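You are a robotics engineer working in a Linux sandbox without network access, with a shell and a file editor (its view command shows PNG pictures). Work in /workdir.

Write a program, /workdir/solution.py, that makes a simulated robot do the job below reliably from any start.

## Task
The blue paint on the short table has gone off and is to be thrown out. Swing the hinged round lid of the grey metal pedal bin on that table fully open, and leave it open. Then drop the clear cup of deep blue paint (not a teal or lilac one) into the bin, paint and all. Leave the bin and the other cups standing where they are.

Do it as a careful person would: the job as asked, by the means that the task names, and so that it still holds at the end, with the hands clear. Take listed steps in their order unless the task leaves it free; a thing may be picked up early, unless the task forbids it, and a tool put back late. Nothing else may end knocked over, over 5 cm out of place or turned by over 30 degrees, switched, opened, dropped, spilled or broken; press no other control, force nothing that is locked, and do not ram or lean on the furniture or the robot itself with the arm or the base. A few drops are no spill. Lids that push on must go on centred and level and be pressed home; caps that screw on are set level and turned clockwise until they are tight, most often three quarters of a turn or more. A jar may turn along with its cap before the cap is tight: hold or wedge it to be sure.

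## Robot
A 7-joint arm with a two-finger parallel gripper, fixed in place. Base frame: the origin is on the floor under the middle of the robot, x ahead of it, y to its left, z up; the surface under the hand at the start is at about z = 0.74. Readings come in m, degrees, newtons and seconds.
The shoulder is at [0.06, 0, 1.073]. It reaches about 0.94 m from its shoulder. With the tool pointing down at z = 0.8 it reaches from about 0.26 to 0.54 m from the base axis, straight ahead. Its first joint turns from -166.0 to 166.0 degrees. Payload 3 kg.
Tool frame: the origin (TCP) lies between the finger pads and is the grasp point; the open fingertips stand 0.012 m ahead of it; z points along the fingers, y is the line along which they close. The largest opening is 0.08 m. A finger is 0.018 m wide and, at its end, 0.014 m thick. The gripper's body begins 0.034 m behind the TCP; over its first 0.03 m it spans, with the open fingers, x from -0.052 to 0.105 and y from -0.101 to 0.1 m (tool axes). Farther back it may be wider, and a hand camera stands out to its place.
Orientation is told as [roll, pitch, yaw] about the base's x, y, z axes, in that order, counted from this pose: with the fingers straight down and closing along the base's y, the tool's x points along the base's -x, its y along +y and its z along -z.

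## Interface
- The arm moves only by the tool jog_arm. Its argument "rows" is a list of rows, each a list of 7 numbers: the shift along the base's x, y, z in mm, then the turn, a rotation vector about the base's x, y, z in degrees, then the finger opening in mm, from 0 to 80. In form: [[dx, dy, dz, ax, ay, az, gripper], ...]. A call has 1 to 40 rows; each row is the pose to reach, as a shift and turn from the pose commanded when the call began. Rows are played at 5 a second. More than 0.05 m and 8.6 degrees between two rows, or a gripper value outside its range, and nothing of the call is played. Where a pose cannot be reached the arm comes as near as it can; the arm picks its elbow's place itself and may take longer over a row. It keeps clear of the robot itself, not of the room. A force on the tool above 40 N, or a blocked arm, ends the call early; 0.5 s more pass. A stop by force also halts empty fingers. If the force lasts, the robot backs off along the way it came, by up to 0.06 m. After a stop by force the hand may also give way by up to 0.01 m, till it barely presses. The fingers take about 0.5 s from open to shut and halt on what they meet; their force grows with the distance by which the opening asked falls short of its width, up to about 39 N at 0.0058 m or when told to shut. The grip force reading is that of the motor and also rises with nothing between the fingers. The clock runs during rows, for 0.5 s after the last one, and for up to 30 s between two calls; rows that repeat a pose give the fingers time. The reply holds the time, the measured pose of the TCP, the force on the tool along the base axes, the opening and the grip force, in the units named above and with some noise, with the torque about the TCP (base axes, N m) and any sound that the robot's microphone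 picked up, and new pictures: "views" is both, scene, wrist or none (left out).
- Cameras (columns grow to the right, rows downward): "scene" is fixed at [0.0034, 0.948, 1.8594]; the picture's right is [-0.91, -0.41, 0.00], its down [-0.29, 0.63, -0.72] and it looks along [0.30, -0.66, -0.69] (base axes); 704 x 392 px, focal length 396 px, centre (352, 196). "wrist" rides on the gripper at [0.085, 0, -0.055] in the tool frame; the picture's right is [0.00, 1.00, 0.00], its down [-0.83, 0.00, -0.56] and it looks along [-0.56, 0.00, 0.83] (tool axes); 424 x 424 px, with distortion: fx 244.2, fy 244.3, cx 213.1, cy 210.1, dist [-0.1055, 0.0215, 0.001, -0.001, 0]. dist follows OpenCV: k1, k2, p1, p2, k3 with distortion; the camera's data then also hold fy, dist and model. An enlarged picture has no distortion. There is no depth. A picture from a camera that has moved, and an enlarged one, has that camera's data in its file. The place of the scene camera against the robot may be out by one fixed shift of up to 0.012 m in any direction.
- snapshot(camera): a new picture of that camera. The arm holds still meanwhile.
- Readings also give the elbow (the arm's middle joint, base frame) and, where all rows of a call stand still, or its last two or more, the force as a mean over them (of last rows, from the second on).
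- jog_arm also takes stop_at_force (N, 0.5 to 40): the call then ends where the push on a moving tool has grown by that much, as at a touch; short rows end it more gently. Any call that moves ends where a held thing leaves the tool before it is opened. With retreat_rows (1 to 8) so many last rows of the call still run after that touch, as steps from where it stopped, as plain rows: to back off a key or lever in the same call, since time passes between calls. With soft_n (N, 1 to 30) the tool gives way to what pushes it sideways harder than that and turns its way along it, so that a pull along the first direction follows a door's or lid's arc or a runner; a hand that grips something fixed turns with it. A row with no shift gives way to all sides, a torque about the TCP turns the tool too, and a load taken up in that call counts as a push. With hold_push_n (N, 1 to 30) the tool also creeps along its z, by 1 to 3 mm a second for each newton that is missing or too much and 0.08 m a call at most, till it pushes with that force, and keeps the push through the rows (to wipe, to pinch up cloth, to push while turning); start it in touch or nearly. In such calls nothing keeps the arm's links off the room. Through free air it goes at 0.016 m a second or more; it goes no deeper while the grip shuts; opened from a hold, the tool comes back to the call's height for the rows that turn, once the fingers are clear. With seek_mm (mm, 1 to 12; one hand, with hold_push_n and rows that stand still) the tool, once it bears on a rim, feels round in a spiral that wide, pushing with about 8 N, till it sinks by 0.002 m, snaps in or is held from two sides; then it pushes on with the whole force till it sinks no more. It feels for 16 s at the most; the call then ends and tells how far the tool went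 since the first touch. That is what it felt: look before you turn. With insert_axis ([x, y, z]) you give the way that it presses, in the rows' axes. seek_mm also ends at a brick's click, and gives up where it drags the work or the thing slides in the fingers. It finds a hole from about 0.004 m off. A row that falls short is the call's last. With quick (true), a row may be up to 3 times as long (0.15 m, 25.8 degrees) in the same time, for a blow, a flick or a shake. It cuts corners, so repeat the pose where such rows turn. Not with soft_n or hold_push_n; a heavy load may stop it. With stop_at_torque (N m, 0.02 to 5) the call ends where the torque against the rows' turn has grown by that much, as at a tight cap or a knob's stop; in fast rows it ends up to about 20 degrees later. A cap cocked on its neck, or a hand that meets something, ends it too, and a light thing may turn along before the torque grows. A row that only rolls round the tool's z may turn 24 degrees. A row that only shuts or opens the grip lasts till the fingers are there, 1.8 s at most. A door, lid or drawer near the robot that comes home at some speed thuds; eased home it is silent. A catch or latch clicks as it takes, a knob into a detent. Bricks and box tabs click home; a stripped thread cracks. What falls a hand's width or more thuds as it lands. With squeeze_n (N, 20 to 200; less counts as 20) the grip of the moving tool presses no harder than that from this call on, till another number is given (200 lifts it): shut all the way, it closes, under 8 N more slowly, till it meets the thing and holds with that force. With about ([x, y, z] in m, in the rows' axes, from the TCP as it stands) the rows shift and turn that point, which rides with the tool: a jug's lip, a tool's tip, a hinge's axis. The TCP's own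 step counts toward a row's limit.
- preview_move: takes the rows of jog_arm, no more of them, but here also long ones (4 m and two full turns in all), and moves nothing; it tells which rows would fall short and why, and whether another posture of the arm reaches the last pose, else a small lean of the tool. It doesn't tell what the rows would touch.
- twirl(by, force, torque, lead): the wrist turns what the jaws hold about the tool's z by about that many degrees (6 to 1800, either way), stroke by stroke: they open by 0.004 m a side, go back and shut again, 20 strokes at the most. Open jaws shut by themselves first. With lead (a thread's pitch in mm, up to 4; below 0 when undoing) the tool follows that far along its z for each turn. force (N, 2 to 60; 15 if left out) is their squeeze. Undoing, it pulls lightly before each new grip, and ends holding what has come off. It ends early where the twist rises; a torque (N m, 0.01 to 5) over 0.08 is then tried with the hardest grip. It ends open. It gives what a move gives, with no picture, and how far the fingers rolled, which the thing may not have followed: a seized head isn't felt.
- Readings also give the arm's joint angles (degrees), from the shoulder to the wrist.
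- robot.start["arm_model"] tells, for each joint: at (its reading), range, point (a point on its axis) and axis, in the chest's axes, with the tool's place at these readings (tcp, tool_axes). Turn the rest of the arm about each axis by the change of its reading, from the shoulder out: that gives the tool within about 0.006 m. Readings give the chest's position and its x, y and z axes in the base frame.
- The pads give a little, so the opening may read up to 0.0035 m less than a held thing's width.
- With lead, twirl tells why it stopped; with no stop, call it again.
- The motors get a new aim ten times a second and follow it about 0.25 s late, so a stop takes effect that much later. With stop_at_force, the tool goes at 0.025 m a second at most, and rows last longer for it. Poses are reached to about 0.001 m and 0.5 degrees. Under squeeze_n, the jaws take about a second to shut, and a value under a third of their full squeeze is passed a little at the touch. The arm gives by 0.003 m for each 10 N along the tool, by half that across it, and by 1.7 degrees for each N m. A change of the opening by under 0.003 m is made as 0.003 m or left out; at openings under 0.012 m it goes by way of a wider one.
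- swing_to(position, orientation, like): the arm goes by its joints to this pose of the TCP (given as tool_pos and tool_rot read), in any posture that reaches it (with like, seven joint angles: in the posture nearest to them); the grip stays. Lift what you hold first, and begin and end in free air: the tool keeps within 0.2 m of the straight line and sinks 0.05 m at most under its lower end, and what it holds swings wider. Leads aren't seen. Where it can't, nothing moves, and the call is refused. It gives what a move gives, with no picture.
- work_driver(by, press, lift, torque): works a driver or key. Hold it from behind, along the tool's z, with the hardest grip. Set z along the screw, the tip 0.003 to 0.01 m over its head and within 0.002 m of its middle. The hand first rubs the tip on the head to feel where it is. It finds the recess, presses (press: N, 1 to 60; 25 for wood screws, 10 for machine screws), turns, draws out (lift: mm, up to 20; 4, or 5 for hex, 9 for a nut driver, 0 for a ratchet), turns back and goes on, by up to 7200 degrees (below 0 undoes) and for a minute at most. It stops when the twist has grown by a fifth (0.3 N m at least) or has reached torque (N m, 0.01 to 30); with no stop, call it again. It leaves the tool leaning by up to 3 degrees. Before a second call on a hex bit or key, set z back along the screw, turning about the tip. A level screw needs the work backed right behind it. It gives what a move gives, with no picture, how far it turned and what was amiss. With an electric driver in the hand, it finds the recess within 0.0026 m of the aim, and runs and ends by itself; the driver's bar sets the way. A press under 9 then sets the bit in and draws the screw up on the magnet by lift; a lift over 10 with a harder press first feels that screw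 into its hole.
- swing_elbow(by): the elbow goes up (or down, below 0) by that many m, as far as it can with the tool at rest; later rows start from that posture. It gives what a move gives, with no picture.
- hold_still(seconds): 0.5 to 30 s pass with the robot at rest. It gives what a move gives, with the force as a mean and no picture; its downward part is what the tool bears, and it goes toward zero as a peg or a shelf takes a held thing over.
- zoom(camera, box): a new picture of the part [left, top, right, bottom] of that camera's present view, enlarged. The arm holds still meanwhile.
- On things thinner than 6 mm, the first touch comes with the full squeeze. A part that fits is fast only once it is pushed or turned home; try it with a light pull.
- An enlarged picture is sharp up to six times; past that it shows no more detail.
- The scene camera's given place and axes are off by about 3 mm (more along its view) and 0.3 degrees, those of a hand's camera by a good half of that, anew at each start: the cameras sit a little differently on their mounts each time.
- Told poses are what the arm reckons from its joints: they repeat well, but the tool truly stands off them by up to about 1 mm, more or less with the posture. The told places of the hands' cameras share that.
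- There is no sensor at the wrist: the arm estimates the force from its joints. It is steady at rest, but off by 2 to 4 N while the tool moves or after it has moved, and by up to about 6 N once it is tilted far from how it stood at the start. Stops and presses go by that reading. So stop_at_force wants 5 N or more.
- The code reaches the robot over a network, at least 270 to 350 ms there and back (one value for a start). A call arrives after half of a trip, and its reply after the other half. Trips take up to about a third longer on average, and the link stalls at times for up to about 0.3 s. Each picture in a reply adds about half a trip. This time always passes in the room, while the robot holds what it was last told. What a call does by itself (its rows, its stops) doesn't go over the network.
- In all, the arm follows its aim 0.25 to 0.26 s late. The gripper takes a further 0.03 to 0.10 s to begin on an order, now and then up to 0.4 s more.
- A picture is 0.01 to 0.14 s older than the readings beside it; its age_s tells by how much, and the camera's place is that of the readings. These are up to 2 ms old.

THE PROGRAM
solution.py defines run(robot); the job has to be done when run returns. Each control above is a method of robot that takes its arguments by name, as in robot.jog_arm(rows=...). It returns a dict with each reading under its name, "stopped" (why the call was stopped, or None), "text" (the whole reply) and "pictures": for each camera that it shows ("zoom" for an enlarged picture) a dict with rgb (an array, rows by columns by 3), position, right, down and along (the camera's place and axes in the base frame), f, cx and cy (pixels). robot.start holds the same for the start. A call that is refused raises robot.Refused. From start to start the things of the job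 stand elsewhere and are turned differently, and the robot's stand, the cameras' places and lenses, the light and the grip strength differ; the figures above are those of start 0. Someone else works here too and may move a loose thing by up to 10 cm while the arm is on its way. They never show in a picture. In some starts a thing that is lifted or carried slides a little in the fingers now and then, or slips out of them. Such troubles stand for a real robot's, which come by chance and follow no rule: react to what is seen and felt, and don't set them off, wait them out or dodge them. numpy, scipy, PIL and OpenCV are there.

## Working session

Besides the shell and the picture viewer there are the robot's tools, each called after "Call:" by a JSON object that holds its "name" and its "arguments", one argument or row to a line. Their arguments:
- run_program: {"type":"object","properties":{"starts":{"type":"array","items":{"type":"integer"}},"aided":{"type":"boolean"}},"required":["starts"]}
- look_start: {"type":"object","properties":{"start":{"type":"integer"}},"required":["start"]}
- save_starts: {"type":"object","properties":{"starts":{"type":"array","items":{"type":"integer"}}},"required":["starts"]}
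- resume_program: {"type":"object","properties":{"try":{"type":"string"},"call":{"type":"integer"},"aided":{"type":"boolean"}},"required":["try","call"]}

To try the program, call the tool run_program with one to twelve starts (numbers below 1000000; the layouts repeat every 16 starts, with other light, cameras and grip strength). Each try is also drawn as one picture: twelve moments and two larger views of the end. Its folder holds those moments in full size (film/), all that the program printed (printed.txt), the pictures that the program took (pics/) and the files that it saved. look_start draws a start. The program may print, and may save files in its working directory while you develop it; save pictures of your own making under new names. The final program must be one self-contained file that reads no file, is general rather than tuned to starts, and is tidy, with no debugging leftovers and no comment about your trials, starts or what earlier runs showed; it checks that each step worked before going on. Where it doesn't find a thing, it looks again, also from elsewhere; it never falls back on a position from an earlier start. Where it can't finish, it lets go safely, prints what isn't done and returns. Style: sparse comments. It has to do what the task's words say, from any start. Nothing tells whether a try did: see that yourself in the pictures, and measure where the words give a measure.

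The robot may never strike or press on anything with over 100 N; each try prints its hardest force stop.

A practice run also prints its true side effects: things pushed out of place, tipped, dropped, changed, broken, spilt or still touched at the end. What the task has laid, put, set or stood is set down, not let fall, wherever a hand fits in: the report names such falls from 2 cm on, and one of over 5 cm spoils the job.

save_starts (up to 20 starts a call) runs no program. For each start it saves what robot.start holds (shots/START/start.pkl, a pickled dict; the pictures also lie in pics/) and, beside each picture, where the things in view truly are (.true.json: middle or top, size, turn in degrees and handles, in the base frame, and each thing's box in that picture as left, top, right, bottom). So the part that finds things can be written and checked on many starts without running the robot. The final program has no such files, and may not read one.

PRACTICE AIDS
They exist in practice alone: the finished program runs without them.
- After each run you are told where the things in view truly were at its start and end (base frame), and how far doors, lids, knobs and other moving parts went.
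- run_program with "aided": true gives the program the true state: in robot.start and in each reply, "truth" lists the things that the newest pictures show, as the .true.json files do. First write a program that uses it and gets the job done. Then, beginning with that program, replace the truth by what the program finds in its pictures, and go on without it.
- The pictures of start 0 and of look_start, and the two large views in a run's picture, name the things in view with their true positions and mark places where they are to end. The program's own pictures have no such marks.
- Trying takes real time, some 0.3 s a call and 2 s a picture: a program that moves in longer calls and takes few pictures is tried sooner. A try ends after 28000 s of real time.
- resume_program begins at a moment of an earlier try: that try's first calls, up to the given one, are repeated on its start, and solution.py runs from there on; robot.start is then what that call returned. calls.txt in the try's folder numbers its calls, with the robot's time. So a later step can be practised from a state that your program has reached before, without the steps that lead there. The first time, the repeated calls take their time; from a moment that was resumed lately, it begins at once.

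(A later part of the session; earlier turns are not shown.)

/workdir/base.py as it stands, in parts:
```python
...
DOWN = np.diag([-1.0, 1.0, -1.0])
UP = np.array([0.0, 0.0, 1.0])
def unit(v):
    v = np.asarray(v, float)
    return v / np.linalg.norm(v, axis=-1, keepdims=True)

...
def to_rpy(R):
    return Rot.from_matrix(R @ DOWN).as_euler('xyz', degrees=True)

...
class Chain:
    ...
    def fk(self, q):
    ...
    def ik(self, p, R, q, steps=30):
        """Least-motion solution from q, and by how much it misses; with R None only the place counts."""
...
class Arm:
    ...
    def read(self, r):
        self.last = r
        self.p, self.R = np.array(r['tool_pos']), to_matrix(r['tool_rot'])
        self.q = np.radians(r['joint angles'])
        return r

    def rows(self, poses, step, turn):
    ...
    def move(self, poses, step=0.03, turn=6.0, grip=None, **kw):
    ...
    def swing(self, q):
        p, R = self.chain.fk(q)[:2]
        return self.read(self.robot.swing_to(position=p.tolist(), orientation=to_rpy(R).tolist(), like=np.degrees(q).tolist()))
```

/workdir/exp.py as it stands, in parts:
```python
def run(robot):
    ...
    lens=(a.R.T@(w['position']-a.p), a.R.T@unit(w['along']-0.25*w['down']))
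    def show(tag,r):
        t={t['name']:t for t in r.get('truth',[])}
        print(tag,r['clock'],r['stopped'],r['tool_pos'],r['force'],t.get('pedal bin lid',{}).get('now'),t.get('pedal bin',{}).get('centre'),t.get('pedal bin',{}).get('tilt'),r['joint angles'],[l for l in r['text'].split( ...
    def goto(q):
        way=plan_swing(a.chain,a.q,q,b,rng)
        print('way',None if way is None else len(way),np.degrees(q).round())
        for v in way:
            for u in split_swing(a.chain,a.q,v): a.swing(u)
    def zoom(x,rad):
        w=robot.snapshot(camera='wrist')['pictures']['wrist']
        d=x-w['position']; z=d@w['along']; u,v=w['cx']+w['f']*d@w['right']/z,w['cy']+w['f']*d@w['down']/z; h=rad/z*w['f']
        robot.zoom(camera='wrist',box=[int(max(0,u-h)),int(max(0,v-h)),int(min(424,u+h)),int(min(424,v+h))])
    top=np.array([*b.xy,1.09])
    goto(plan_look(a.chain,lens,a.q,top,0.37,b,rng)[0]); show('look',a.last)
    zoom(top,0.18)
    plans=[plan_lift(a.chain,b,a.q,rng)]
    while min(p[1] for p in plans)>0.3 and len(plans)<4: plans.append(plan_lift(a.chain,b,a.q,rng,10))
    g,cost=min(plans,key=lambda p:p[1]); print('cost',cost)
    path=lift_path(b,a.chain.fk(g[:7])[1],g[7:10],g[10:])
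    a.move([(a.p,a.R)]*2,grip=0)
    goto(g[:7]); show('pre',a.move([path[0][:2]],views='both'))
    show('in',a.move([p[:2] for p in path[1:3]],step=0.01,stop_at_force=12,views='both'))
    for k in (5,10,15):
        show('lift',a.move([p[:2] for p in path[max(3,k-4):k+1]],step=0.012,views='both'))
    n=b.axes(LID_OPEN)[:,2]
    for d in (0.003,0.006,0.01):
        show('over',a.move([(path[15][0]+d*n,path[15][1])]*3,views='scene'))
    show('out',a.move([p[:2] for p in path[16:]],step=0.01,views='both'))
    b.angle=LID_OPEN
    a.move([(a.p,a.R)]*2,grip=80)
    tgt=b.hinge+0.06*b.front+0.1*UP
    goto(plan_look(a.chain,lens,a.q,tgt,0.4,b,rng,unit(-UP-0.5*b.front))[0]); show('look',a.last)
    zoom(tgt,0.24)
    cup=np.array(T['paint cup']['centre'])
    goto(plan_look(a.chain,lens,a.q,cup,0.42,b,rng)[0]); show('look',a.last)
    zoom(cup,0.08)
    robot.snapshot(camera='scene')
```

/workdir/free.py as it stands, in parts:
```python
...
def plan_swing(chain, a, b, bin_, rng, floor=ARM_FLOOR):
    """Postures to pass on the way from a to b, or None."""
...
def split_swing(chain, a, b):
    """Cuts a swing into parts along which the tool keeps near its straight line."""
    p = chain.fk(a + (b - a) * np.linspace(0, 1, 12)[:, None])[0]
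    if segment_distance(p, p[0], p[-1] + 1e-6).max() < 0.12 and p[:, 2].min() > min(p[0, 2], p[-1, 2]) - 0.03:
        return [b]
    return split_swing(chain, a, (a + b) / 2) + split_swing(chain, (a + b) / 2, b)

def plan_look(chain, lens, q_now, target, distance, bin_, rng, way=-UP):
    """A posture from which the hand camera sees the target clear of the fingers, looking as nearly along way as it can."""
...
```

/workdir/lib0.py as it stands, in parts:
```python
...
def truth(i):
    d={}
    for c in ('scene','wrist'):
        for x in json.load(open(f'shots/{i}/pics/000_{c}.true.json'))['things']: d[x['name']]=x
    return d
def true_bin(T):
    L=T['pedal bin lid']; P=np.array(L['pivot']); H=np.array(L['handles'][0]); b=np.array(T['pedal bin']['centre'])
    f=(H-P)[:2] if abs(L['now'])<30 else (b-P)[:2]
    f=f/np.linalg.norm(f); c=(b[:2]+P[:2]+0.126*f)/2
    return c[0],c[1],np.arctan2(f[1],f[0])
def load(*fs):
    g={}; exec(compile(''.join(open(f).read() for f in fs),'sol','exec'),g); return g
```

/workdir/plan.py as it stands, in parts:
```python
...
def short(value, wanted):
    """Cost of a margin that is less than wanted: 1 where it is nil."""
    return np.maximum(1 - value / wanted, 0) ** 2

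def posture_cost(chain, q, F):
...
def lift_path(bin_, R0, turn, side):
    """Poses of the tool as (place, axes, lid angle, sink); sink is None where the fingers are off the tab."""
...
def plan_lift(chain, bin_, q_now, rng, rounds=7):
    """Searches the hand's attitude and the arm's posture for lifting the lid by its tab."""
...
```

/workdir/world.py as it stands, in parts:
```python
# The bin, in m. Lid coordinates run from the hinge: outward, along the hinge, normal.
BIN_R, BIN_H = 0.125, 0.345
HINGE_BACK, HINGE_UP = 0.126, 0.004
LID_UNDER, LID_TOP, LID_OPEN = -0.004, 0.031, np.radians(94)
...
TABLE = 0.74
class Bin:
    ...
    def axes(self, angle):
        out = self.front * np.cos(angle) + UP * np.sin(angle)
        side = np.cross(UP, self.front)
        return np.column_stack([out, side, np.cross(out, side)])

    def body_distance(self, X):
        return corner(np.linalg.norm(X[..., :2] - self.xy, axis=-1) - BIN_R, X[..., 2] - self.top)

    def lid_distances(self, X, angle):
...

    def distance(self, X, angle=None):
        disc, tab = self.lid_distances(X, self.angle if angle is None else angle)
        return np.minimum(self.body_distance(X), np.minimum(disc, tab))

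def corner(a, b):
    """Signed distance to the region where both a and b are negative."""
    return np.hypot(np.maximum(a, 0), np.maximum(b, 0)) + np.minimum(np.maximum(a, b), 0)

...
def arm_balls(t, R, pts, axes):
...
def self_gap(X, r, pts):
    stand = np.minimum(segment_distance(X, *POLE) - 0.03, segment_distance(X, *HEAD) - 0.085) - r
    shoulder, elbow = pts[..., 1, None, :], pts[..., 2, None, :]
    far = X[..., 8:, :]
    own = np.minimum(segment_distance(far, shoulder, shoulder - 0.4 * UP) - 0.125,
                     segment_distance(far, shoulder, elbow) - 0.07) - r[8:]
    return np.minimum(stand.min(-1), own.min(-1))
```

View /workdir/pics/z.png

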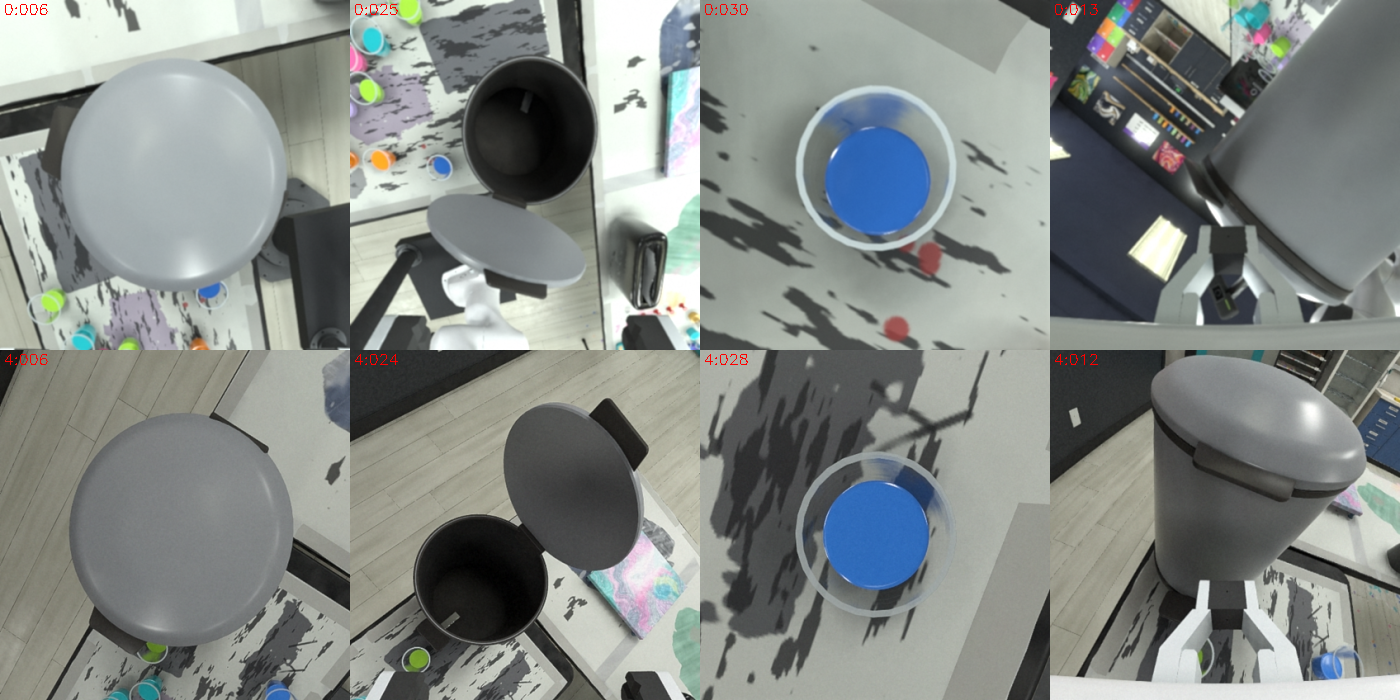

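```bash
cd /workdir; cat > cup.py <<'E'

CUP_R, CUP_H = 0.033, 0.085
HOVER, HIGH = 0.085, 1.03

def grasp_path(xy, yaw, lean, slant):
    """Poses from well above the cup down to the grip under its rim; lean is about the line of the jaws."""
    R = Rot.from_euler('yz', np.stack([lean, yaw], -1)).as_matrix() @ DOWN
    depth = np.minimum(0.022, (0.028 - CUP_R * np.abs(np.sin(lean))) / np.cos(lean))
    grip = np.array([*xy, TABLE + CUP_H]) - depth[..., None] * UP
    hover = grip - HOVER * R[..., 2]
    high = hover + (HIGH - hover[..., 2:]) * UP + slant
    return [(high, R), ((high + hover) / 2, R), (hover, R), (grip, R), (grip + HOVER * UP, R)]

def plan_grasp(chain, bin_, xy, others, q_now, rng):
    n = 500
    yaw = rng.uniform(-np.pi, np.pi, n)
    lean = rng.uniform(-0.4, 0.4, n) * (rng.random(n) < 0.6)
    slant = rng.normal(0, 0.05, (n, 3)) * [1, 1, 0] * (rng.random((n, 1)) < 0.5)
    q = np.tile(np.radians([0, 20, 0, 100, 0, 80, 0.0]), (n, 1))
    swivel = rng.normal(0, 0.3, n)
    bearing = np.arctan2(xy[1], xy[0] - 0.06)
    q[:, 0], q[:, 2] = bearing - swivel, swivel
    q[:, 6] = (bearing - yaw - chain.lo[6]) % (2 * np.pi) + chain.lo[6]
    total, first = 2 * lean ** 2 + 10 * (slant ** 2).sum(-1), None
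    path = grasp_path(xy, yaw, lean, slant)
    for p, R in path:
        q, miss = chain.ik(p, R, q, steps=15 if first is None else 5)
        first = q if first is None else first
        cost, X, r = posture_cost(chain, q, chain.fk(q))
        total += cost + (miss / 0.005) ** 2 + 2 * short((bin_.distance(X) - r).min(-1), 0.05) + short((X[..., 2] - r)[:, :10].min(-1) - 0.88, 0.05)
    total += 0.01 * ((first - q_now) ** 2).sum(-1) + 3 * short(jaw_room(xy, R, others), 0.025)
    k = np.argmin(total)
    return first[k], (yaw[k], lean[k], slant[k]), total[k]

def jaw_room(xy, R, others):
    if not len(others):
        return np.full(R.shape[:-2], 1.0)
    jaws = xy + np.array([-0.053, 0.053])[:, None] * R[..., None, :2, 1]
    return np.linalg.norm(jaws[..., None, :] - others, axis=-1).min((-1, -2)) - CUP_R - 0.015

def carry_path(bin_, p, R, cup, genes):
    """Poses that take the held cup (its middle is at cup, in tool axes) into the bin's mouth, and the hand back out."""
    via1, via2, spin, tilt, off, sink = np.split(genes, [3, 6, 7, 9, 11], -1)
    start = p + R @ cup
    over = np.array([*bin_.xy, bin_.top + 0.085]) + np.concatenate([off, 0 * sink], -1)
    one = np.array([*start[:2], over[..., 2].max()]) + via1
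    two = (one + over) / 2 + via2
    legs = [(start, one, 0.0, 0.3), (one, two, 0.3, 0.65), (two, over, 0.65, 1.0)]
    path = []
    for a, b, u0, u1 in legs:
        for u in np.linspace(0, 1, 5)[1:]:
            w = u0 + (u1 - u0) * u
            lean = Rot.from_rotvec(np.concatenate([tilt, 0 * sink], -1) * max(0, (w - 0.3) / 0.7))
            Q = (lean * Rot.from_rotvec(spin * w * UP)).as_matrix() @ R
            path.append((a + (b - a) * u - Q @ cup, Q))
    top = path[-1][0]
    return path + [(top - sink * u * UP, Q) for u in (0.5, 1.0)]

def plan_carry(chain, bin_, q0, cup, rng):
    p0, R0 = chain.fk(q0)[:2]
    spread = np.array([0.06, 0.06, 0.06, 0.08, 0.08, 0.08, 0.8, 0.15, 0.15, 0.015, 0.015, 0.03])
    genes = rng.normal(0, 1, (300, 12)) * spread
    genes[:, 11] += 0.1
    genes[:, 6] *= 1.5
    genes[::2, 2] += 0.1
    genes[::2, 5] += 0.1
    for k in range(7):
        genes[:, 11] = np.clip(genes[:, 11], 0.045, 0.13)
        for part, most in ((slice(7, 9), 0.42), (slice(9, 11), 0.045)):
            genes[:, part] *= np.minimum(1, most / np.linalg.norm(genes[:, part], axis=1, keepdims=True))
        q = np.tile(q0, (len(genes), 1))
        total = 2 * (genes[:, 7:9] ** 2).sum(-1) + 150 * (genes[:, 9:11] ** 2).sum(-1) + 5 * (0.13 - genes[:, 11])
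        for i, (p, R) in enumerate(carry_path(bin_, p0, R0, cup, genes)):
            before = q
            q, miss = chain.ik(p, R, q, steps=3)
            cost, X, r = posture_cost(chain, q, chain.fk(q))
            held = p + R @ cup
            gap, room = bin_.distance(X, hollow=i > 11) - r, bin_.distance(held, hollow=i > 11) - 0.052
            cost += (miss / 0.005) ** 2 + 2 * short(gap.min(-1), 0.035) + 2 * short(room, 0.025) + 0.2 * ((q - before) ** 2).sum(-1)
            cost += short(held[:, 2] - min(p0[2] - 0.05 + 0.03 * i, 1.0), 0.02)
            total += cost + 3 * np.maximum(cost - 0.5, 0)
        order = np.argsort(total)
        best = genes[order[:20]]
        genes = np.vstack([best, best.repeat(7, 0) + rng.normal(0, 0.75 ** k, (140, 12)) * spread * (rng.random((140, 12)) < 0.5)])
    return carry_path(bin_, p0, R0, cup, best[0]), total[order[0]], best[0]
E
python3 - <<'E'
s=open('/workdir/world.py').read()
s=s.replace('''    def body_distance(self, X):
        return corner(np.linalg.norm(X[..., :2] - self.xy, axis=-1) - BIN_R, X[..., 2] - self.top)
''','''    def body_distance(self, X, hollow=False):
        out = np.linalg.norm(X[..., :2] - self.xy, axis=-1) - BIN_R
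        return corner(np.maximum(out, -BIN_WALL - out) if hollow else out, X[..., 2] - self.top)
''').replace('''    def distance(self, X, angle=None):''','''    def distance(self, X, angle=None, hollow=False):''').replace("np.minimum(self.body_distance(X), np.minimum(disc, tab))","np.minimum(self.body_distance(X, hollow), np.minimum(disc, tab))").replace("BIN_R, BIN_H = 0.125, 0.345","BIN_R, BIN_H, BIN_WALL = 0.125, 0.345, 0.012")
open('/workdir/world.py','w').write(s)
E
cat > t_plan3.py <<'E'
from lib0 import *
import time,sys
globals().update(load('base.py','world.py','plan.py','free.py','cup.py'))
np.set_printoptions(precision=2,suppress=True,linewidth=200)
for i in range(16):
    s=start(i); ch=Chain(s); T=truth(i); b=Bin(*true_bin(T),LID_OPEN); xy=np.array(T['paint cup']['centre'][:2]); rng=np.random.default_rng(1)
    t=time.time(); q,gp,c=plan_grasp(ch,b,xy,[],np.radians([80,10,0,90,0,100,0]),rng); t1=time.time()-t
    print(i,'%.1fs cost %.2f'%(t1,c),np.degrees(q).round(),np.degrees(gp[:2]),gp[2],end=' | ')
    path=grasp_path(xy,*gp)
    for p,R in path: q,_=ch.ik(p,R,q)
    cup=R.T@(np.array([*xy,TABLE+CUP_H/2])-path[3][0])
    t=time.time(); path,c,g=plan_carry(ch,b,q,cup,rng)
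    print('%.1fs cost %.2f'%(time.time()-t,c),g)
E
python3 t_plan3.py
```

```text
0 0.1s cost 0.38 [ 97.  -3.   5. 130. -16.  49.  77.] [ 34.92 -12.95] [-0.06  0.09  0.  ] | 0.4s cost 2.14 [-0.1   0.07 -0.03 -0.21  0.1   0.03 -0.8  -0.18 -0.02 -0.02  0.04  0.04]
1 0.1s cost 0.12 [ 93. -24. -13. 147.  -5.  68.   5.] [79.28 11.55] [-0.  0.  0.] | 0.4s cost 0.30 [ 0.07 -0.04  0.03  0.04 -0.12  0.11 -1.67 -0.   -0.06  0.    0.    0.11]
2 0.1s cost 0.02 [ 84. -13.   1. 140.   0.  53.   8.] [77.1 -0. ] [-0. -0. -0.] | 0.4s cost 0.30 [ 0.21  0.07  0.02 -0.01 -0.03  0.07 -1.06 -0.03  0.03  0.   -0.01  0.11]
3 0.1s cost 0.13 [ 75. -25. -13. 148.  -9.  68. -11.] [79.28 11.55] [-0.  0.  0.] | 0.4s cost 0.41 [ 0.13 -0.16 -0.06  0.01 -0.06  0.02 -2.61  0.09  0.01  0.   -0.    0.1 ]
4 0.1s cost 0.02 [ 66. -13.   2. 140.   1.  53.   1.] [66.67  0.  ] [ 0. -0. -0.] | 0.4s cost 0.65 [-0.09  0.02 -0.06  0.11 -0.04  0.1   0.93  0.27 -0.15  0.   -0.01  0.08]
5 0.1s cost 0.01 [ 78.  15.   1. 105.  -0.  60.   2.] [77.1 -0. ] [-0. -0. -0.] | 0.4s cost 0.78 [-0.1   0.08 -0.07  0.09 -0.07  0.09  0.16  0.31 -0.22 -0.01 -0.01  0.07]
6 0.1s cost 0.03 [ 84. -16.  -3. 142.  -1.  53.  55.] [27.25 -0.  ] [-0.  0.  0.] | 0.4s cost 0.98 [-0.03 -0.08  0.    0.01 -0.28  0.22 -1.33  0.2   0.14  0.03 -0.01  0.06]
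7 0.1s cost 0.38 [ 82. -30.   6. 155.   0.  55.  88.] [-0.55 -2.83] [ 0.  0. -0.] | 0.4s cost 0.23 [-0.03  0.09 -0.09 -0.01 -0.08  0.07 -0.06  0.07  0.02  0.01  0.    0.1 ]
8 0.1s cost 0.13 [  75.    7.    6.  117.   -9.   49. -131.] [-141.87    8.68] [-0.04  0.02 -0.  ] | 0.4s cost 0.78 [-0.09 -0.14  0.07  0.06 -0.1   0.19  0.09  0.05  0.27  0.01 -0.01  0.09]
9 0.1s cost 0.02 [ 76. -12.   1. 138.   0.  53.  -0.] [77.1 -0. ] [-0. -0. -0.] | 0.4s cost 0.24 [-0.02  0.02 -0.    0.06 -0.09  0.03 -0.83 -0.02  0.02 -0.   -0.    0.11]
10 0.1s cost 0.02 [ 78. -14.   7. 140.   2.  53.  30.] [53.59 -0.  ] [-0.  0.  0.] | 0.4s cost 1.72 [-0.05  0.01  0.03  0.09 -0.28  0.23  1.01  0.09  0.41  0.   -0.02  0.08]
11 0.1s cost 0.03 [ 98. -18.   2. 144.   1.  53.  32.] [66.67  0.  ] [ 0. -0. -0.] | 0.4s cost 0.23 [ 0.15  0.04 -0.04 -0.02  0.04  0.06 -1.53 -0.   -0.01  0.01  0.01  0.11]
12 0.1s cost 0.30 [ 52. -18.  16. 141.   6.  78.   1.] [63.12 21.2 ] [0.   0.02 0.  ] | 0.4s cost 0.29 [ 0.07  0.08 -0.03  0.04  0.03  0.03  1.5   0.03  0.05 -0.   -0.01  0.11]
13 0.1s cost 0.02 [ 84. -18.   9. 144.   3.  54. -12.] [103.35   0.  ] [-0.  0. -0.] | 0.5s cost 0.45 [-0.08  0.14 -0.06 -0.07  0.06  0.03  0.42  0.15 -0.09 -0.01 -0.01  0.09]
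14 0.1s cost 0.05 [111. -29. -28. 151. -16.  58.  -1.] [96.76  1.12] [ 0. -0. -0.] | 0.4s cost 0.29 [ 0.04  0.1  -0.07 -0.1   0.07  0.15 -1.33 -0.01 -0.02  0.   -0.    0.1 ]
15 0.1s cost 0.22 [ 63. -22. -11. 145.  -7.  73.  -7.] [62.89 17.01] [ 0.02 -0.01 -0.  ] | 0.4s cost 0.27 [ 0.08  0.01 -0.03  0.01 -0.05  0.12 -0.05  0.02 -0.03 -0.01  0.    0.1 ]
```

```bash
cd /workdir; python3 - <<'E'
s=open('/workdir/cup.py').read()
s=s.replace("np.clip(genes[:, 11], 0.045, 0.13)","np.clip(genes[:, 11], 0.01, 0.13)").replace("+ 5 * (0.13 - genes[:, 11])","+ short(genes[:, 11], 0.13) + short(genes[:, 11], 0.05)")
open('/workdir/cup.py','w').write(s)
s=open('/workdir/exp.py').read()
a=s.index("    def show("); 
s=s[:a]+'''    log=[]
    def show(tag,r):
        t={t['name']:t for t in r.get('truth',[])}
        cups=[x for x in r.get('truth',[]) if x['name']=='paint cup']
        print(tag,r['clock'],r['stopped'],r['tool_pos'],r['force'],r['width'],r['finger_force'],t.get('pedal bin lid',{}).get('now'),t.get('pedal bin',{}).get('centre'),cups[0]['centre'] if cups else None,np.round(r['joint angles']),[l for l in r['text'].split('\\n')[10:] if not l.startswith('chest')])
        return r
    def keep(tag,r):
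        for c,p in r['pictures'].items(): log.append(dict(tag=tag,cam=c,pic=p,truth=r['truth'],q=a.q,p=a.p,R=a.R,width=a.last['width']))
        return r
    def goto(q):
        way=plan_swing(a.chain,a.q,q,b,rng)
        print('way',None if way is None else len(way),np.degrees(q).round())
        for v in way:
            for u in split_swing(a.chain,a.q,v): a.swing(u)
    def zoom(tag,x,rad):
        w=keep(tag,robot.snapshot(camera='wrist'))['pictures']['wrist']
        d=x-w['position']; z=d@w['along']; u,v=w['cx']+w['f']*d@w['right']/z,w['cy']+w['f']*d@w['down']/z; h=rad/z*w['f']
        return keep(tag,robot.zoom(camera='wrist',box=[int(max(0,u-h)),int(max(0,v-h)),int(min(424,u+h)),int(min(424,v+h))]))
    def cupxy(r,old):
        c=[np.array(x['centre']) for x in r['truth'] if x['name']=='paint cup']
        return c[0]
    try:
        keep('start',robot.start)
        top=np.array([*b.xy,1.09])
        goto(plan_look(a.chain,lens,a.q,top,0.37,b,rng)[0]); show('look',a.last)
        zoom('top',top,0.18)
        plans=[plan_lift(a.chain,b,a.q,rng)]
        while min(p[1] for p in plans)>0.3 and len(plans)<4: plans.append(plan_lift(a.chain,b,a.q,rng,10))
        g,cost=min(plans,key=lambda p:p[1]); print('cost',cost)
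        path=lift_path(b,a.chain.fk(g[:7])[1],g[7:10],g[10:])
        a.move([(a.p,a.R)]*2,grip=0)
        goto(g[:7]); keep('pre',show('pre',a.move([path[0][:2]],views='both')))
        show('in',a.move([p[:2] for p in path[1:3]],step=0.01,stop_at_force=12))
        keep('mid',show('lift',a.move([p[:2] for p in path[3:8]],step=0.012,views='both')))
        show('lift',a.move([p[:2] for p in path[8:16]],step=0.012))
        n=b.axes(LID_OPEN)[:,2]
        show('over',a.move([(path[15][0]+0.003*n,path[15][1])]*2))
        keep('out',show('out',a.move([p[:2] for p in path[16:]],step=0.01,views='both')))
        b.angle=LID_OPEN
        a.move([(a.p,a.R)]*2,grip=80)
        tgt=b.hinge+0.06*b.front+0.1*UP
        goto(plan_look(a.chain,lens,a.q,tgt,0.42,b,rng,unit(-UP-0.5*b.front))[0]); show('look',a.last)
        zoom('open',tgt,0.26)
        cup=np.array(T['paint cup']['centre'])
        goto(plan_look(a.chain,lens,a.q,cup,0.42,b,rng)[0]); show('look',a.last)
        r=show('cup',zoom('cup',cup,0.16)|{k:v for k,v in a.last.items() if k not in('truth','pictures')}); cup=cupxy(r,cup)
        for k in range(3):
            oth=np.array([x['centre'][:2] for x in r['truth'] if x['name']=='paint cup'][1:])
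            q,gp,c=plan_grasp(a.chain,b,cup[:2],oth,a.q,rng); print('grasp',c,gp)
            path=grasp_path(cup[:2],*gp)
            goto(q)
            show('hover',a.move(path[:3]))
            r=zoom('hover',cup+[0,0,.02],0.06); new=cupxy(r,cup)
            if np.linalg.norm(new-cup)<0.003: break
            print('MOVED',cup,new); cup=new; a.move([path[0]])
        keep('down',show('down',a.move([path[3]],step=0.01,stop_at_force=8,views='wrist')))
        keep('grip',show('grip',a.move([path[3]]*3,grip=0,squeeze_n=20,views='both')))
        keep('up',show('up',a.move([path[4]],step=0.012,views='both')))
        held=path[3][1].T@(cup-path[3][0])
        path,c,g=plan_carry(a.chain,b,a.q,held,rng); print('carry',c,g.round(2))
        for k in range(3):
            r=keep('carry',show('carry',a.move(path[4*k:4*k+4],step=0.02,turn=5,views='wrist')))
            if r['stopped']: return
        keep('sunk',show('sunk',a.move(path[12:],step=0.015,views='both')))
        keep('let',show('let',a.move([path[-1]]*3,grip=80,views='both')))
        keep('back',show('back',a.move([path[11]],views='both')))
        goto(plan_look(a.chain,lens,a.q,top,0.37,b,rng)[0]); show('look',a.last)
        zoom('end',top,0.15)
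    finally:
        import pickle; pickle.dump(log,open('log.pkl','wb'))
'''
open('/workdir/exp.py','w').write(s)
E
cat base.py world.py plan.py free.py cup.py exp.py > solution.py
```

```text
(no output)
```

Call:
{"name": "run_program", "arguments": {
  "starts": [16,21],
  "aided": true
}}

```text
start 16: the program ran to its end; ended at 85 s after 36 calls; force stops 0; side effects: none; picture: runs/007_start16/film.png
truly, at the start (base frame, m): pedal bin lid middle [0.286, 0.48, 1.103], turned to -0.0 degrees (shut 0.0, open 94.0); paint cup middle [0.055, 0.437, 0.783], turned -32.0 degrees; pedal bin middle [0.285, 0.479, 0.912], turned 149.0 degrees
truly, at the end (base frame, m): pedal bin lid middle [0.208, 0.353, 1.214], turned to 94.0 degrees (shut 0.0, open 94.0); paint cup middle [0.294, 0.498, 0.807], turned -142.0 degrees; pedal bin middle [0.285, 0.479, 0.912], turned 149.0 degrees
truly, parts that move: pedal bin lid turns from 0 (shut) to 94 (open) degrees: -0 at the start, -0 to 94 on the way, 94 at the end; pedal turns from 0 (shut) to 6 (open) degrees: -0 at the start, -0 to -0 on the way, -0 at the end
.5047, 1.1159] [0.4, -0.8, -1.6] 0.0801 0.1 94.0 [0.285, 0.479, 0.912] [0.055, 0.437, 0.783] [ 94.   5.   9. 104. -14.  92. -41.] []
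cup 49.0 None [-0.0049, 0.5047, 1.1159] [0.4, -0.8, -1.6] 0.0801 0.1 94.0 [0.285, 0.479, 0.912] [0.055, 0.437, 0.783] [ 94.   5.   9. 104. -14.  92. -41.] []
grasp 1.0810112235653988 (np.float64(-2.2146893601583963), np.float64(0.3894818812717199), array([-0.02915311,  0.08256346,  0.        ]))
way 1 [  83.  -12.   16.  143.  -22.   35. -117.]
hover 55.0 None [0.0351, 0.4103, 0.8869] [0.0, -0.3, -1.2] 0.0801 0.0 94.0 [0.285, 0.479, 0.912] [0.055, 0.437, 0.783] [ 70.  -4.  20. 159. -60.  14. -86.] []
down 60.1 None [0.0558, 0.4374, 0.8079] [0.3, -0.3, -0.7] 0.0801 0.0 94.0 [0.285, 0.479, 0.912] [0.055, 0.437, 0.783] [ 68.  16.  16. 146. -94.  15. -58.] []
grip 61.7 None [0.0549, 0.437, 0.8083] [-0.2, 0.2, -1.2] 0.0598 12.9 94.0 [0.285, 0.479, 0.912] [0.055, 0.438, 0.783] [ 69.  16.  16. 146. -94.  16. -58.] ["joints allow a turn about the tool's z of: [170.0, -150.0]"]
up 64.4 None [0.0548, 0.4368, 0.8935] [0.2, -1.0, -2.2] 0.0595 17.1 94.0 [0.285, 0.479, 0.912] [0.055, 0.437, 0.868] [ 66.  -2.  20. 155. -58.  14. -91.] []
carry 1.9016521608968757 [-0.05  0.16 -0.   -0.    0.02  0.13 -1.92  0.04 -0.03  0.01  0.02  0.03]
carry 70.0 None [0.008, 0.6012, 1.1934] [0.5, -0.6, -1.7] 0.0595 16.8 94.0 [0.285, 0.479, 0.912] [0.008, 0.601, 1.167] [ 75.   5.  28.  97. -25.  77. -92.] []
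carry 73.3 None [0.1468, 0.5712, 1.3209] [-0.6, -1.2, -2.4] 0.0595 17.3 94.0 [0.285, 0.479, 0.912] [0.147, 0.571, 1.295] [ 71.  12.  23.  68. -28. 107. -74.] []
carry 76.8 None [0.2917, 0.4961, 1.1962] [0.4, -0.1, -1.8] 0.0595 16.3 94.0 [0.285, 0.479, 0.912] [0.292, 0.496, 1.17] [ 59.   4.  14.  94. -19.  93. -49.] []
sunk 78.2 None [0.2919, 0.4966, 1.1691] [1.3, -1.0, -1.7] 0.0595 16.7 94.0 [0.285, 0.479, 0.912] [0.292, 0.497, 1.143] [ 58.   4.  14.  98. -19.  90. -48.] []
let 79.9 None [0.2913, 0.4959, 1.1693] [1.5, -0.7, -1.2] 0.0801 0.0 94.0 [0.285, 0.479, 0.912] [0.294, 0.498, 0.807] [ 58.   4.  14.  98. -19.  90. -48.] ["joints allow a turn about the tool's z of: [160.0, -160.0]", 'heard: thud']
back 81.2 None [0.2921, 0.4964, 1.1952] [0.2, -1.0, -1.4] 0.0801 0.0 94.0 [0.285, 0.479, 0.912] [0.294, 0.498, 0.807] [ 58.   4.  14.  94. -19.  94. -49.] []
way 1 [ 74.  12.   8.  57. -23. 118. -73.]
look 83.5 None [0.2322, 0.5104, 1.3799] [1.0, -1.0, -2.1] 0.0801 0.0 94.0 [0.285, 0.479, 0.912] [0.294, 0.498, 0.807] [ 71.  12.  11.  57. -24. 118. -72.] []

start 21: the program crashed; ended at 9 s after 6 calls; force stops 0; side effects: none; picture: runs/007_start21/film.png
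truly, at the start (base frame, m): pedal bin lid middle [0.411, 0.755, 1.103], turned to -0.0 degrees (shut 0.0, open 94.0); paint cup middle [0.176, 0.611, 0.783], turned -109.0 degrees; pedal bin middle [0.412, 0.754, 0.912], turned -122.0 degrees
truly, at the end (base frame, m): pedal bin lid middle [0.411, 0.755, 1.103], turned to -0.0 degrees (shut 0.0, open 94.0); paint cup middle [0.176, 0.611, 0.783], turned -109.0 degrees; pedal bin middle [0.412, 0.754, 0.912], turned -122.0 degrees
truly, parts that move: pedal bin lid turns from 0 (shut) to 94 (open) degrees: -0 at the start, -0 to -0 on the way, -0 at the end
way 1 [ 56.  22.  -8.  58.  35.  80. 100.]
look 2.3 None [0.4404, 0.6089, 1.3456] [1.0, -0.2, 0.5] 0.08 0.0 -0.0 [0.412, 0.754, 0.912] [0.176, 0.611, 0.783] [ 53.  22.  -5.  58.  34.  80. 100.] []
cost 0.12576431843404595
way 3 [107.  49. -24.  67. -65.  70. -31.]
Traceback (most recent call last):
  File "solution.py", line 444, in run
    goto(g[:7]); keep('pre',show('pre',a.move([path[0][:2]],views='both')))
    ~~~~^^^^^^^
  File "solution.py", line 426, in goto
    for u in split_swing(a.chain,a.q,v): a.swing(u)
                                         ~~~~~~~^^^
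  File "solution.py", line 96, in swing
    return self.read(self.robot.swing_to(position=p.tolist(), orientation=to_rpy(R).tolist(), like=np.degrees(q).tolist()))
                     ~~~~~~~~~~~~~~~~~~~^^^^^^^^^^^^^^^^^^^^^^^^^^^^^^^^^^^^^^^^^^^^^^^^^^^^^^^^^^^^^^^^^^^^^^^^^^^^^^^^^^
Refused: it found no way there; nothing moved
```

```bash
cd /workdir; cat runs/007_start21/calls.txt; python3 - <<'E'
s=open('/workdir/exp.py').read()
s=s.replace("            for u in split_swing(a.chain,a.q,v): a.swing(u)","""            for u in split_swing(a.chain,a.q,v):
                q0=a.q
                try: a.swing(u)
                except robot.Refused as e:
                    qs=q0+(u-q0)*np.linspace(0,1,8)[:,None]; F=a.chain.fk(qs)
                    print('REFUSED',np.degrees(q0).round(),np.degrees(u).round(),self_gap(*arm_balls(*F),F[2]).round(3),F[0].round(3),to_rpy(F[1][-1]))
                    print(robot.preview_move(rows=[[*((F[0][-1]-a.p)*1000),*Rot.from_matrix(F[1][-1]@a.R.T).as_rotvec(degrees=True),0]])['text'])
                    raise
                if np.abs(a.q-u).max()>0.12: print('OFF',np.degrees(u).round(),np.degrees(a.q).round())""")
open('/workdir/exp.py','w').write(s)
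E
cat base.py world.py plan.py free.py cup.py exp.py > solution.py
```

```text
1 2.3 s swing_to
2 2.6 s snapshot
3 3.1 s zoom
4 6.1 s jog_arm
5 8.8 s swing_to
```

Call:
{"name": "run_program", "arguments": {
  "starts": [21],
  "aided": true
}}

```text
start 21: the program crashed; ended at 10 s after 7 calls; force stops 0; side effects: none; picture: runs/008_start21/film.png
truly, at the start (base frame, m): pedal bin lid middle [0.411, 0.755, 1.103], turned to -0.0 degrees (shut 0.0, open 94.0); paint cup middle [0.176, 0.611, 0.783], turned -109.0 degrees; pedal bin middle [0.412, 0.754, 0.912], turned -122.0 degrees
truly, at the end (base frame, m): pedal bin lid middle [0.411, 0.755, 1.103], turned to -0.0 degrees (shut 0.0, open 94.0); paint cup middle [0.176, 0.611, 0.783], turned -109.0 degrees; pedal bin middle [0.412, 0.754, 0.912], turned -122.0 degrees
truly, parts that move: pedal bin lid turns from 0 (shut) to 94 (open) degrees: -0 at the start, -0 to -0 on the way, -0 at the end
way 1 [ 56.  22.  -8.  58.  35.  80. 100.]
look 2.3 None [0.4404, 0.6089, 1.3456] [1.0, -0.2, 0.5] 0.08 0.0 -0.0 [0.412, 0.754, 0.912] [0.176, 0.611, 0.783] [ 53.  22.  -5.  58.  34.  80. 100.] []
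cost 0.12576431843404595
way 3 [107.  49. -24.  67. -65.  70. -31.]
REFUSED [ 72.  27. -10.  50. -21.  82.  59.] [ 99.  44. -26.  43. -28.  54.   6.] [0.159 0.153 0.146 0.139 0.13  0.119 0.108 0.096] [[0.43  0.624 1.339]
 [0.411 0.658 1.333]
 [0.388 0.691 1.327]
 [0.36  0.723 1.322]
 [0.327 0.753 1.317]
 [0.29  0.782 1.313]
 [0.248 0.809 1.308]
 [0.201 0.832 1.303]] [-52.7138651  -33.85597486 105.39199817]
every row is in reach
Traceback (most recent call last):
  File "solution.py", line 452, in run
    goto(g[:7]); keep('pre',show('pre',a.move([path[0][:2]],views='both')))
    ~~~~^^^^^^^
  File "solution.py", line 428, in goto
    try: a.swing(u)
         ~~~~~~~^^^
  File "solution.py", line 96, in swing
    return self.read(self.robot.swing_to(position=p.tolist(), orientation=to_rpy(R).tolist(), like=np.degrees(q).tolist()))
                     ~~~~~~~~~~~~~~~~~~~^^^^^^^^^^^^^^^^^^^^^^^^^^^^^^^^^^^^^^^^^^^^^^^^^^^^^^^^^^^^^^^^^^^^^^^^^^^^^^^^^^
Refused: it found no way there; nothing moved
```

```bash
cd /workdir; cp exp.py exp_full.py; cat > exp2.py <<'E'
def run(robot):
    import pickle
    st=dict(robot.start); st.setdefault('arm_model',AM)
    class R0: start=st
    a=Arm(R0); a.robot=robot
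    q0=a.q.copy(); print(np.degrees(q0))
    u=np.radians([99,44,-26,43,-28,54,6])
    def t(tag,q,like=True):
        p,R=a.chain.fk(q)[:2]
        try:
            kw=dict(like=np.degrees(q).tolist()) if like else {}
            r=a.read(robot.swing_to(position=p.tolist(),orientation=to_rpy(R).tolist(),**kw)); print(tag,'ok',np.degrees(q).round(),np.round(r['joint angles']),p.round(2),np.linalg.norm(p-[.06,0,1.073]).round(3))
            a.swing(q0)
        except robot.Refused as e: print(tag,'REFUSED',np.degrees(q).round(),p.round(2),np.linalg.norm(p-[.06,0,1.073]).round(3),e)
    t('same',u); t('nolike',u,False); t('half',(u+q0)/2); t('3/4',.75*u+.25*q0)
    for j,d in ((0,-20),(1,-15),(2,20),(3,10),(3,-10),(4,25),(5,25),(5,-25),(6,40)):
        v=u.copy(); v[j]+=np.radians(d); t('j%d%+d'%(j+1,d),v)
E
python3 -c "
from lib0 import *
print('AM='+repr(start(5)['arm_model']))" > am.py; cat base.py world.py am.py exp2.py > solution.py
```

```text
(no output)
```

Call:
{"name": "resume_program", "arguments": {
  "try": "008_start21",
  "call": 5
}}

```text
start 21: the program ran to its end; ended at 46 s after 20 calls; force stops 0; side effects: none; picture: runs/009_start21/film.png
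truly, at the start (base frame, m): pedal bin lid middle [0.411, 0.755, 1.103], turned to -0.0 degrees (shut 0.0, open 94.0); paint cup middle [0.176, 0.611, 0.783], turned -109.0 degrees; pedal bin middle [0.412, 0.754, 0.912], turned -122.0 degrees
truly, at the end (base frame, m): pedal bin lid middle [0.411, 0.755, 1.103], turned to -0.0 degrees (shut 0.0, open 94.0); paint cup middle [0.176, 0.611, 0.783], turned -109.0 degrees; pedal bin middle [0.412, 0.754, 0.912], turned -122.0 degrees
truly, parts that move: pedal bin lid turns from 0 (shut) to 94 (open) degrees: -0 at the start, -0 to -0 on the way, -0 at the end; pedal turns from 0 (shut) to 6 (open) degrees: -0 at the start, -0 to -0 on the way, -0 at the end
[ 72.2  27.  -10.   50.5 -21.3  82.3  58.6]
same REFUSED [ 99.  44. -26.  43. -28.  54.   6.] [0.19 0.83 1.3 ] 0.876 it found no way there; nothing moved
nolike REFUSED [ 99.  44. -26.  43. -28.  54.   6.] [0.19 0.83 1.3 ] 0.876 it found no way there; nothing moved
half ok [ 86.  36. -18.  47. -25.  68.  32.] [ 85.  35. -16.  47. -26.  68.  33.] [0.34 0.74 1.32] 0.829
3/4 ok [ 92.  40. -22.  45. -26.  61.  19.] [ 77.  39.  10.  43. -50.  66.  25.] [0.28 0.79 1.31] 0.854
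j1-20 REFUSED [ 79.  44. -26.  43. -28.  54.   6.] [0.47 0.74 1.3 ] 0.876 it found no way there; nothing moved
j2-15 ok [ 99.  29. -26.  43. -28.  54.   6.] [ 98.  29. -24.  43. -30.  54.   6.] [0.21 0.75 1.5 ] 0.876
j3+20 ok [ 99.  44.  -6.  43. -28.  54.   6.] [ 97.  44.  -2.  43. -32.  54.   7.] [0.03 0.86 1.26] 0.876
j4+10 ok [ 99.  44. -26.  53. -28.  54.   6.] [ 98.  44. -24.  53. -29.  54.   6.] [0.22 0.83 1.21] 0.855
j4-10 REFUSED [ 99.  44. -26.  33. -28.  54.   6.] [0.16 0.82 1.4 ] 0.892 it found no way there; nothing moved
j5+25 ok [ 99.  44. -26.  43.  -3.  54.   6.] [ 98.  44. -23.  43.  -6.  54.   7.] [0.15 0.84 1.28] 0.873
j6+25 ok [ 99.  44. -26.  43. -28.  79.   6.] [ 98.  44. -24.  43. -30.  79.   6.] [0.24 0.77 1.25] 0.805
j6-25 REFUSED [ 99.  44. -26.  43. -28.  29.   6.] [0.13 0.87 1.37] 0.921 it found no way there; nothing moved
j7+40 REFUSED [ 99.  44. -26.  43. -28.  54.  46.] [0.19 0.83 1.3 ] 0.876 it found no way there; nothing moved
```

```bash
cd /workdir; python3 - <<'E'
s=open('/workdir/exp_full.py').read()
a=s.index("                    qs=q0+"); b=s.index("                if np.abs(a.q-u)")
s=s[:a]+'''                    print('REFUSED',np.degrees(u).round())
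                    p,R=a.chain.fk(np.linspace(q0,u,10))[:2]; a.move(list(zip(p,R)),step=0.04,turn=8)
'''+s[b:]
s=s.replace("    log=[]\n","""    log=[]; jogs=[]
    mv=a.move
    def move(poses,step=0.03,turn=6.0,**kw):
        q0=a.q; rows=a.rows(poses,step,turn); r=mv(poses,step,turn,**kw); jogs.append((q0,rows,a.q,r['stopped'])); return r
    a.move=move
""").replace("pickle.dump(log,open('log.pkl','wb'))","pickle.dump(log,open('log.pkl','wb')); pickle.dump((robot.start,jogs),open('jogs.pkl','wb'))")
s=s.replace("        print(tag,r['clock']","        if tag not in('look','cup'): print(tag,r['clock']")
s+="        print(' '*1500)\n"
open('/workdir/exp.py','w').write(s)
E
cat base.py world.py plan.py free.py cup.py exp.py > solution.py
```

```text
(no output)
```

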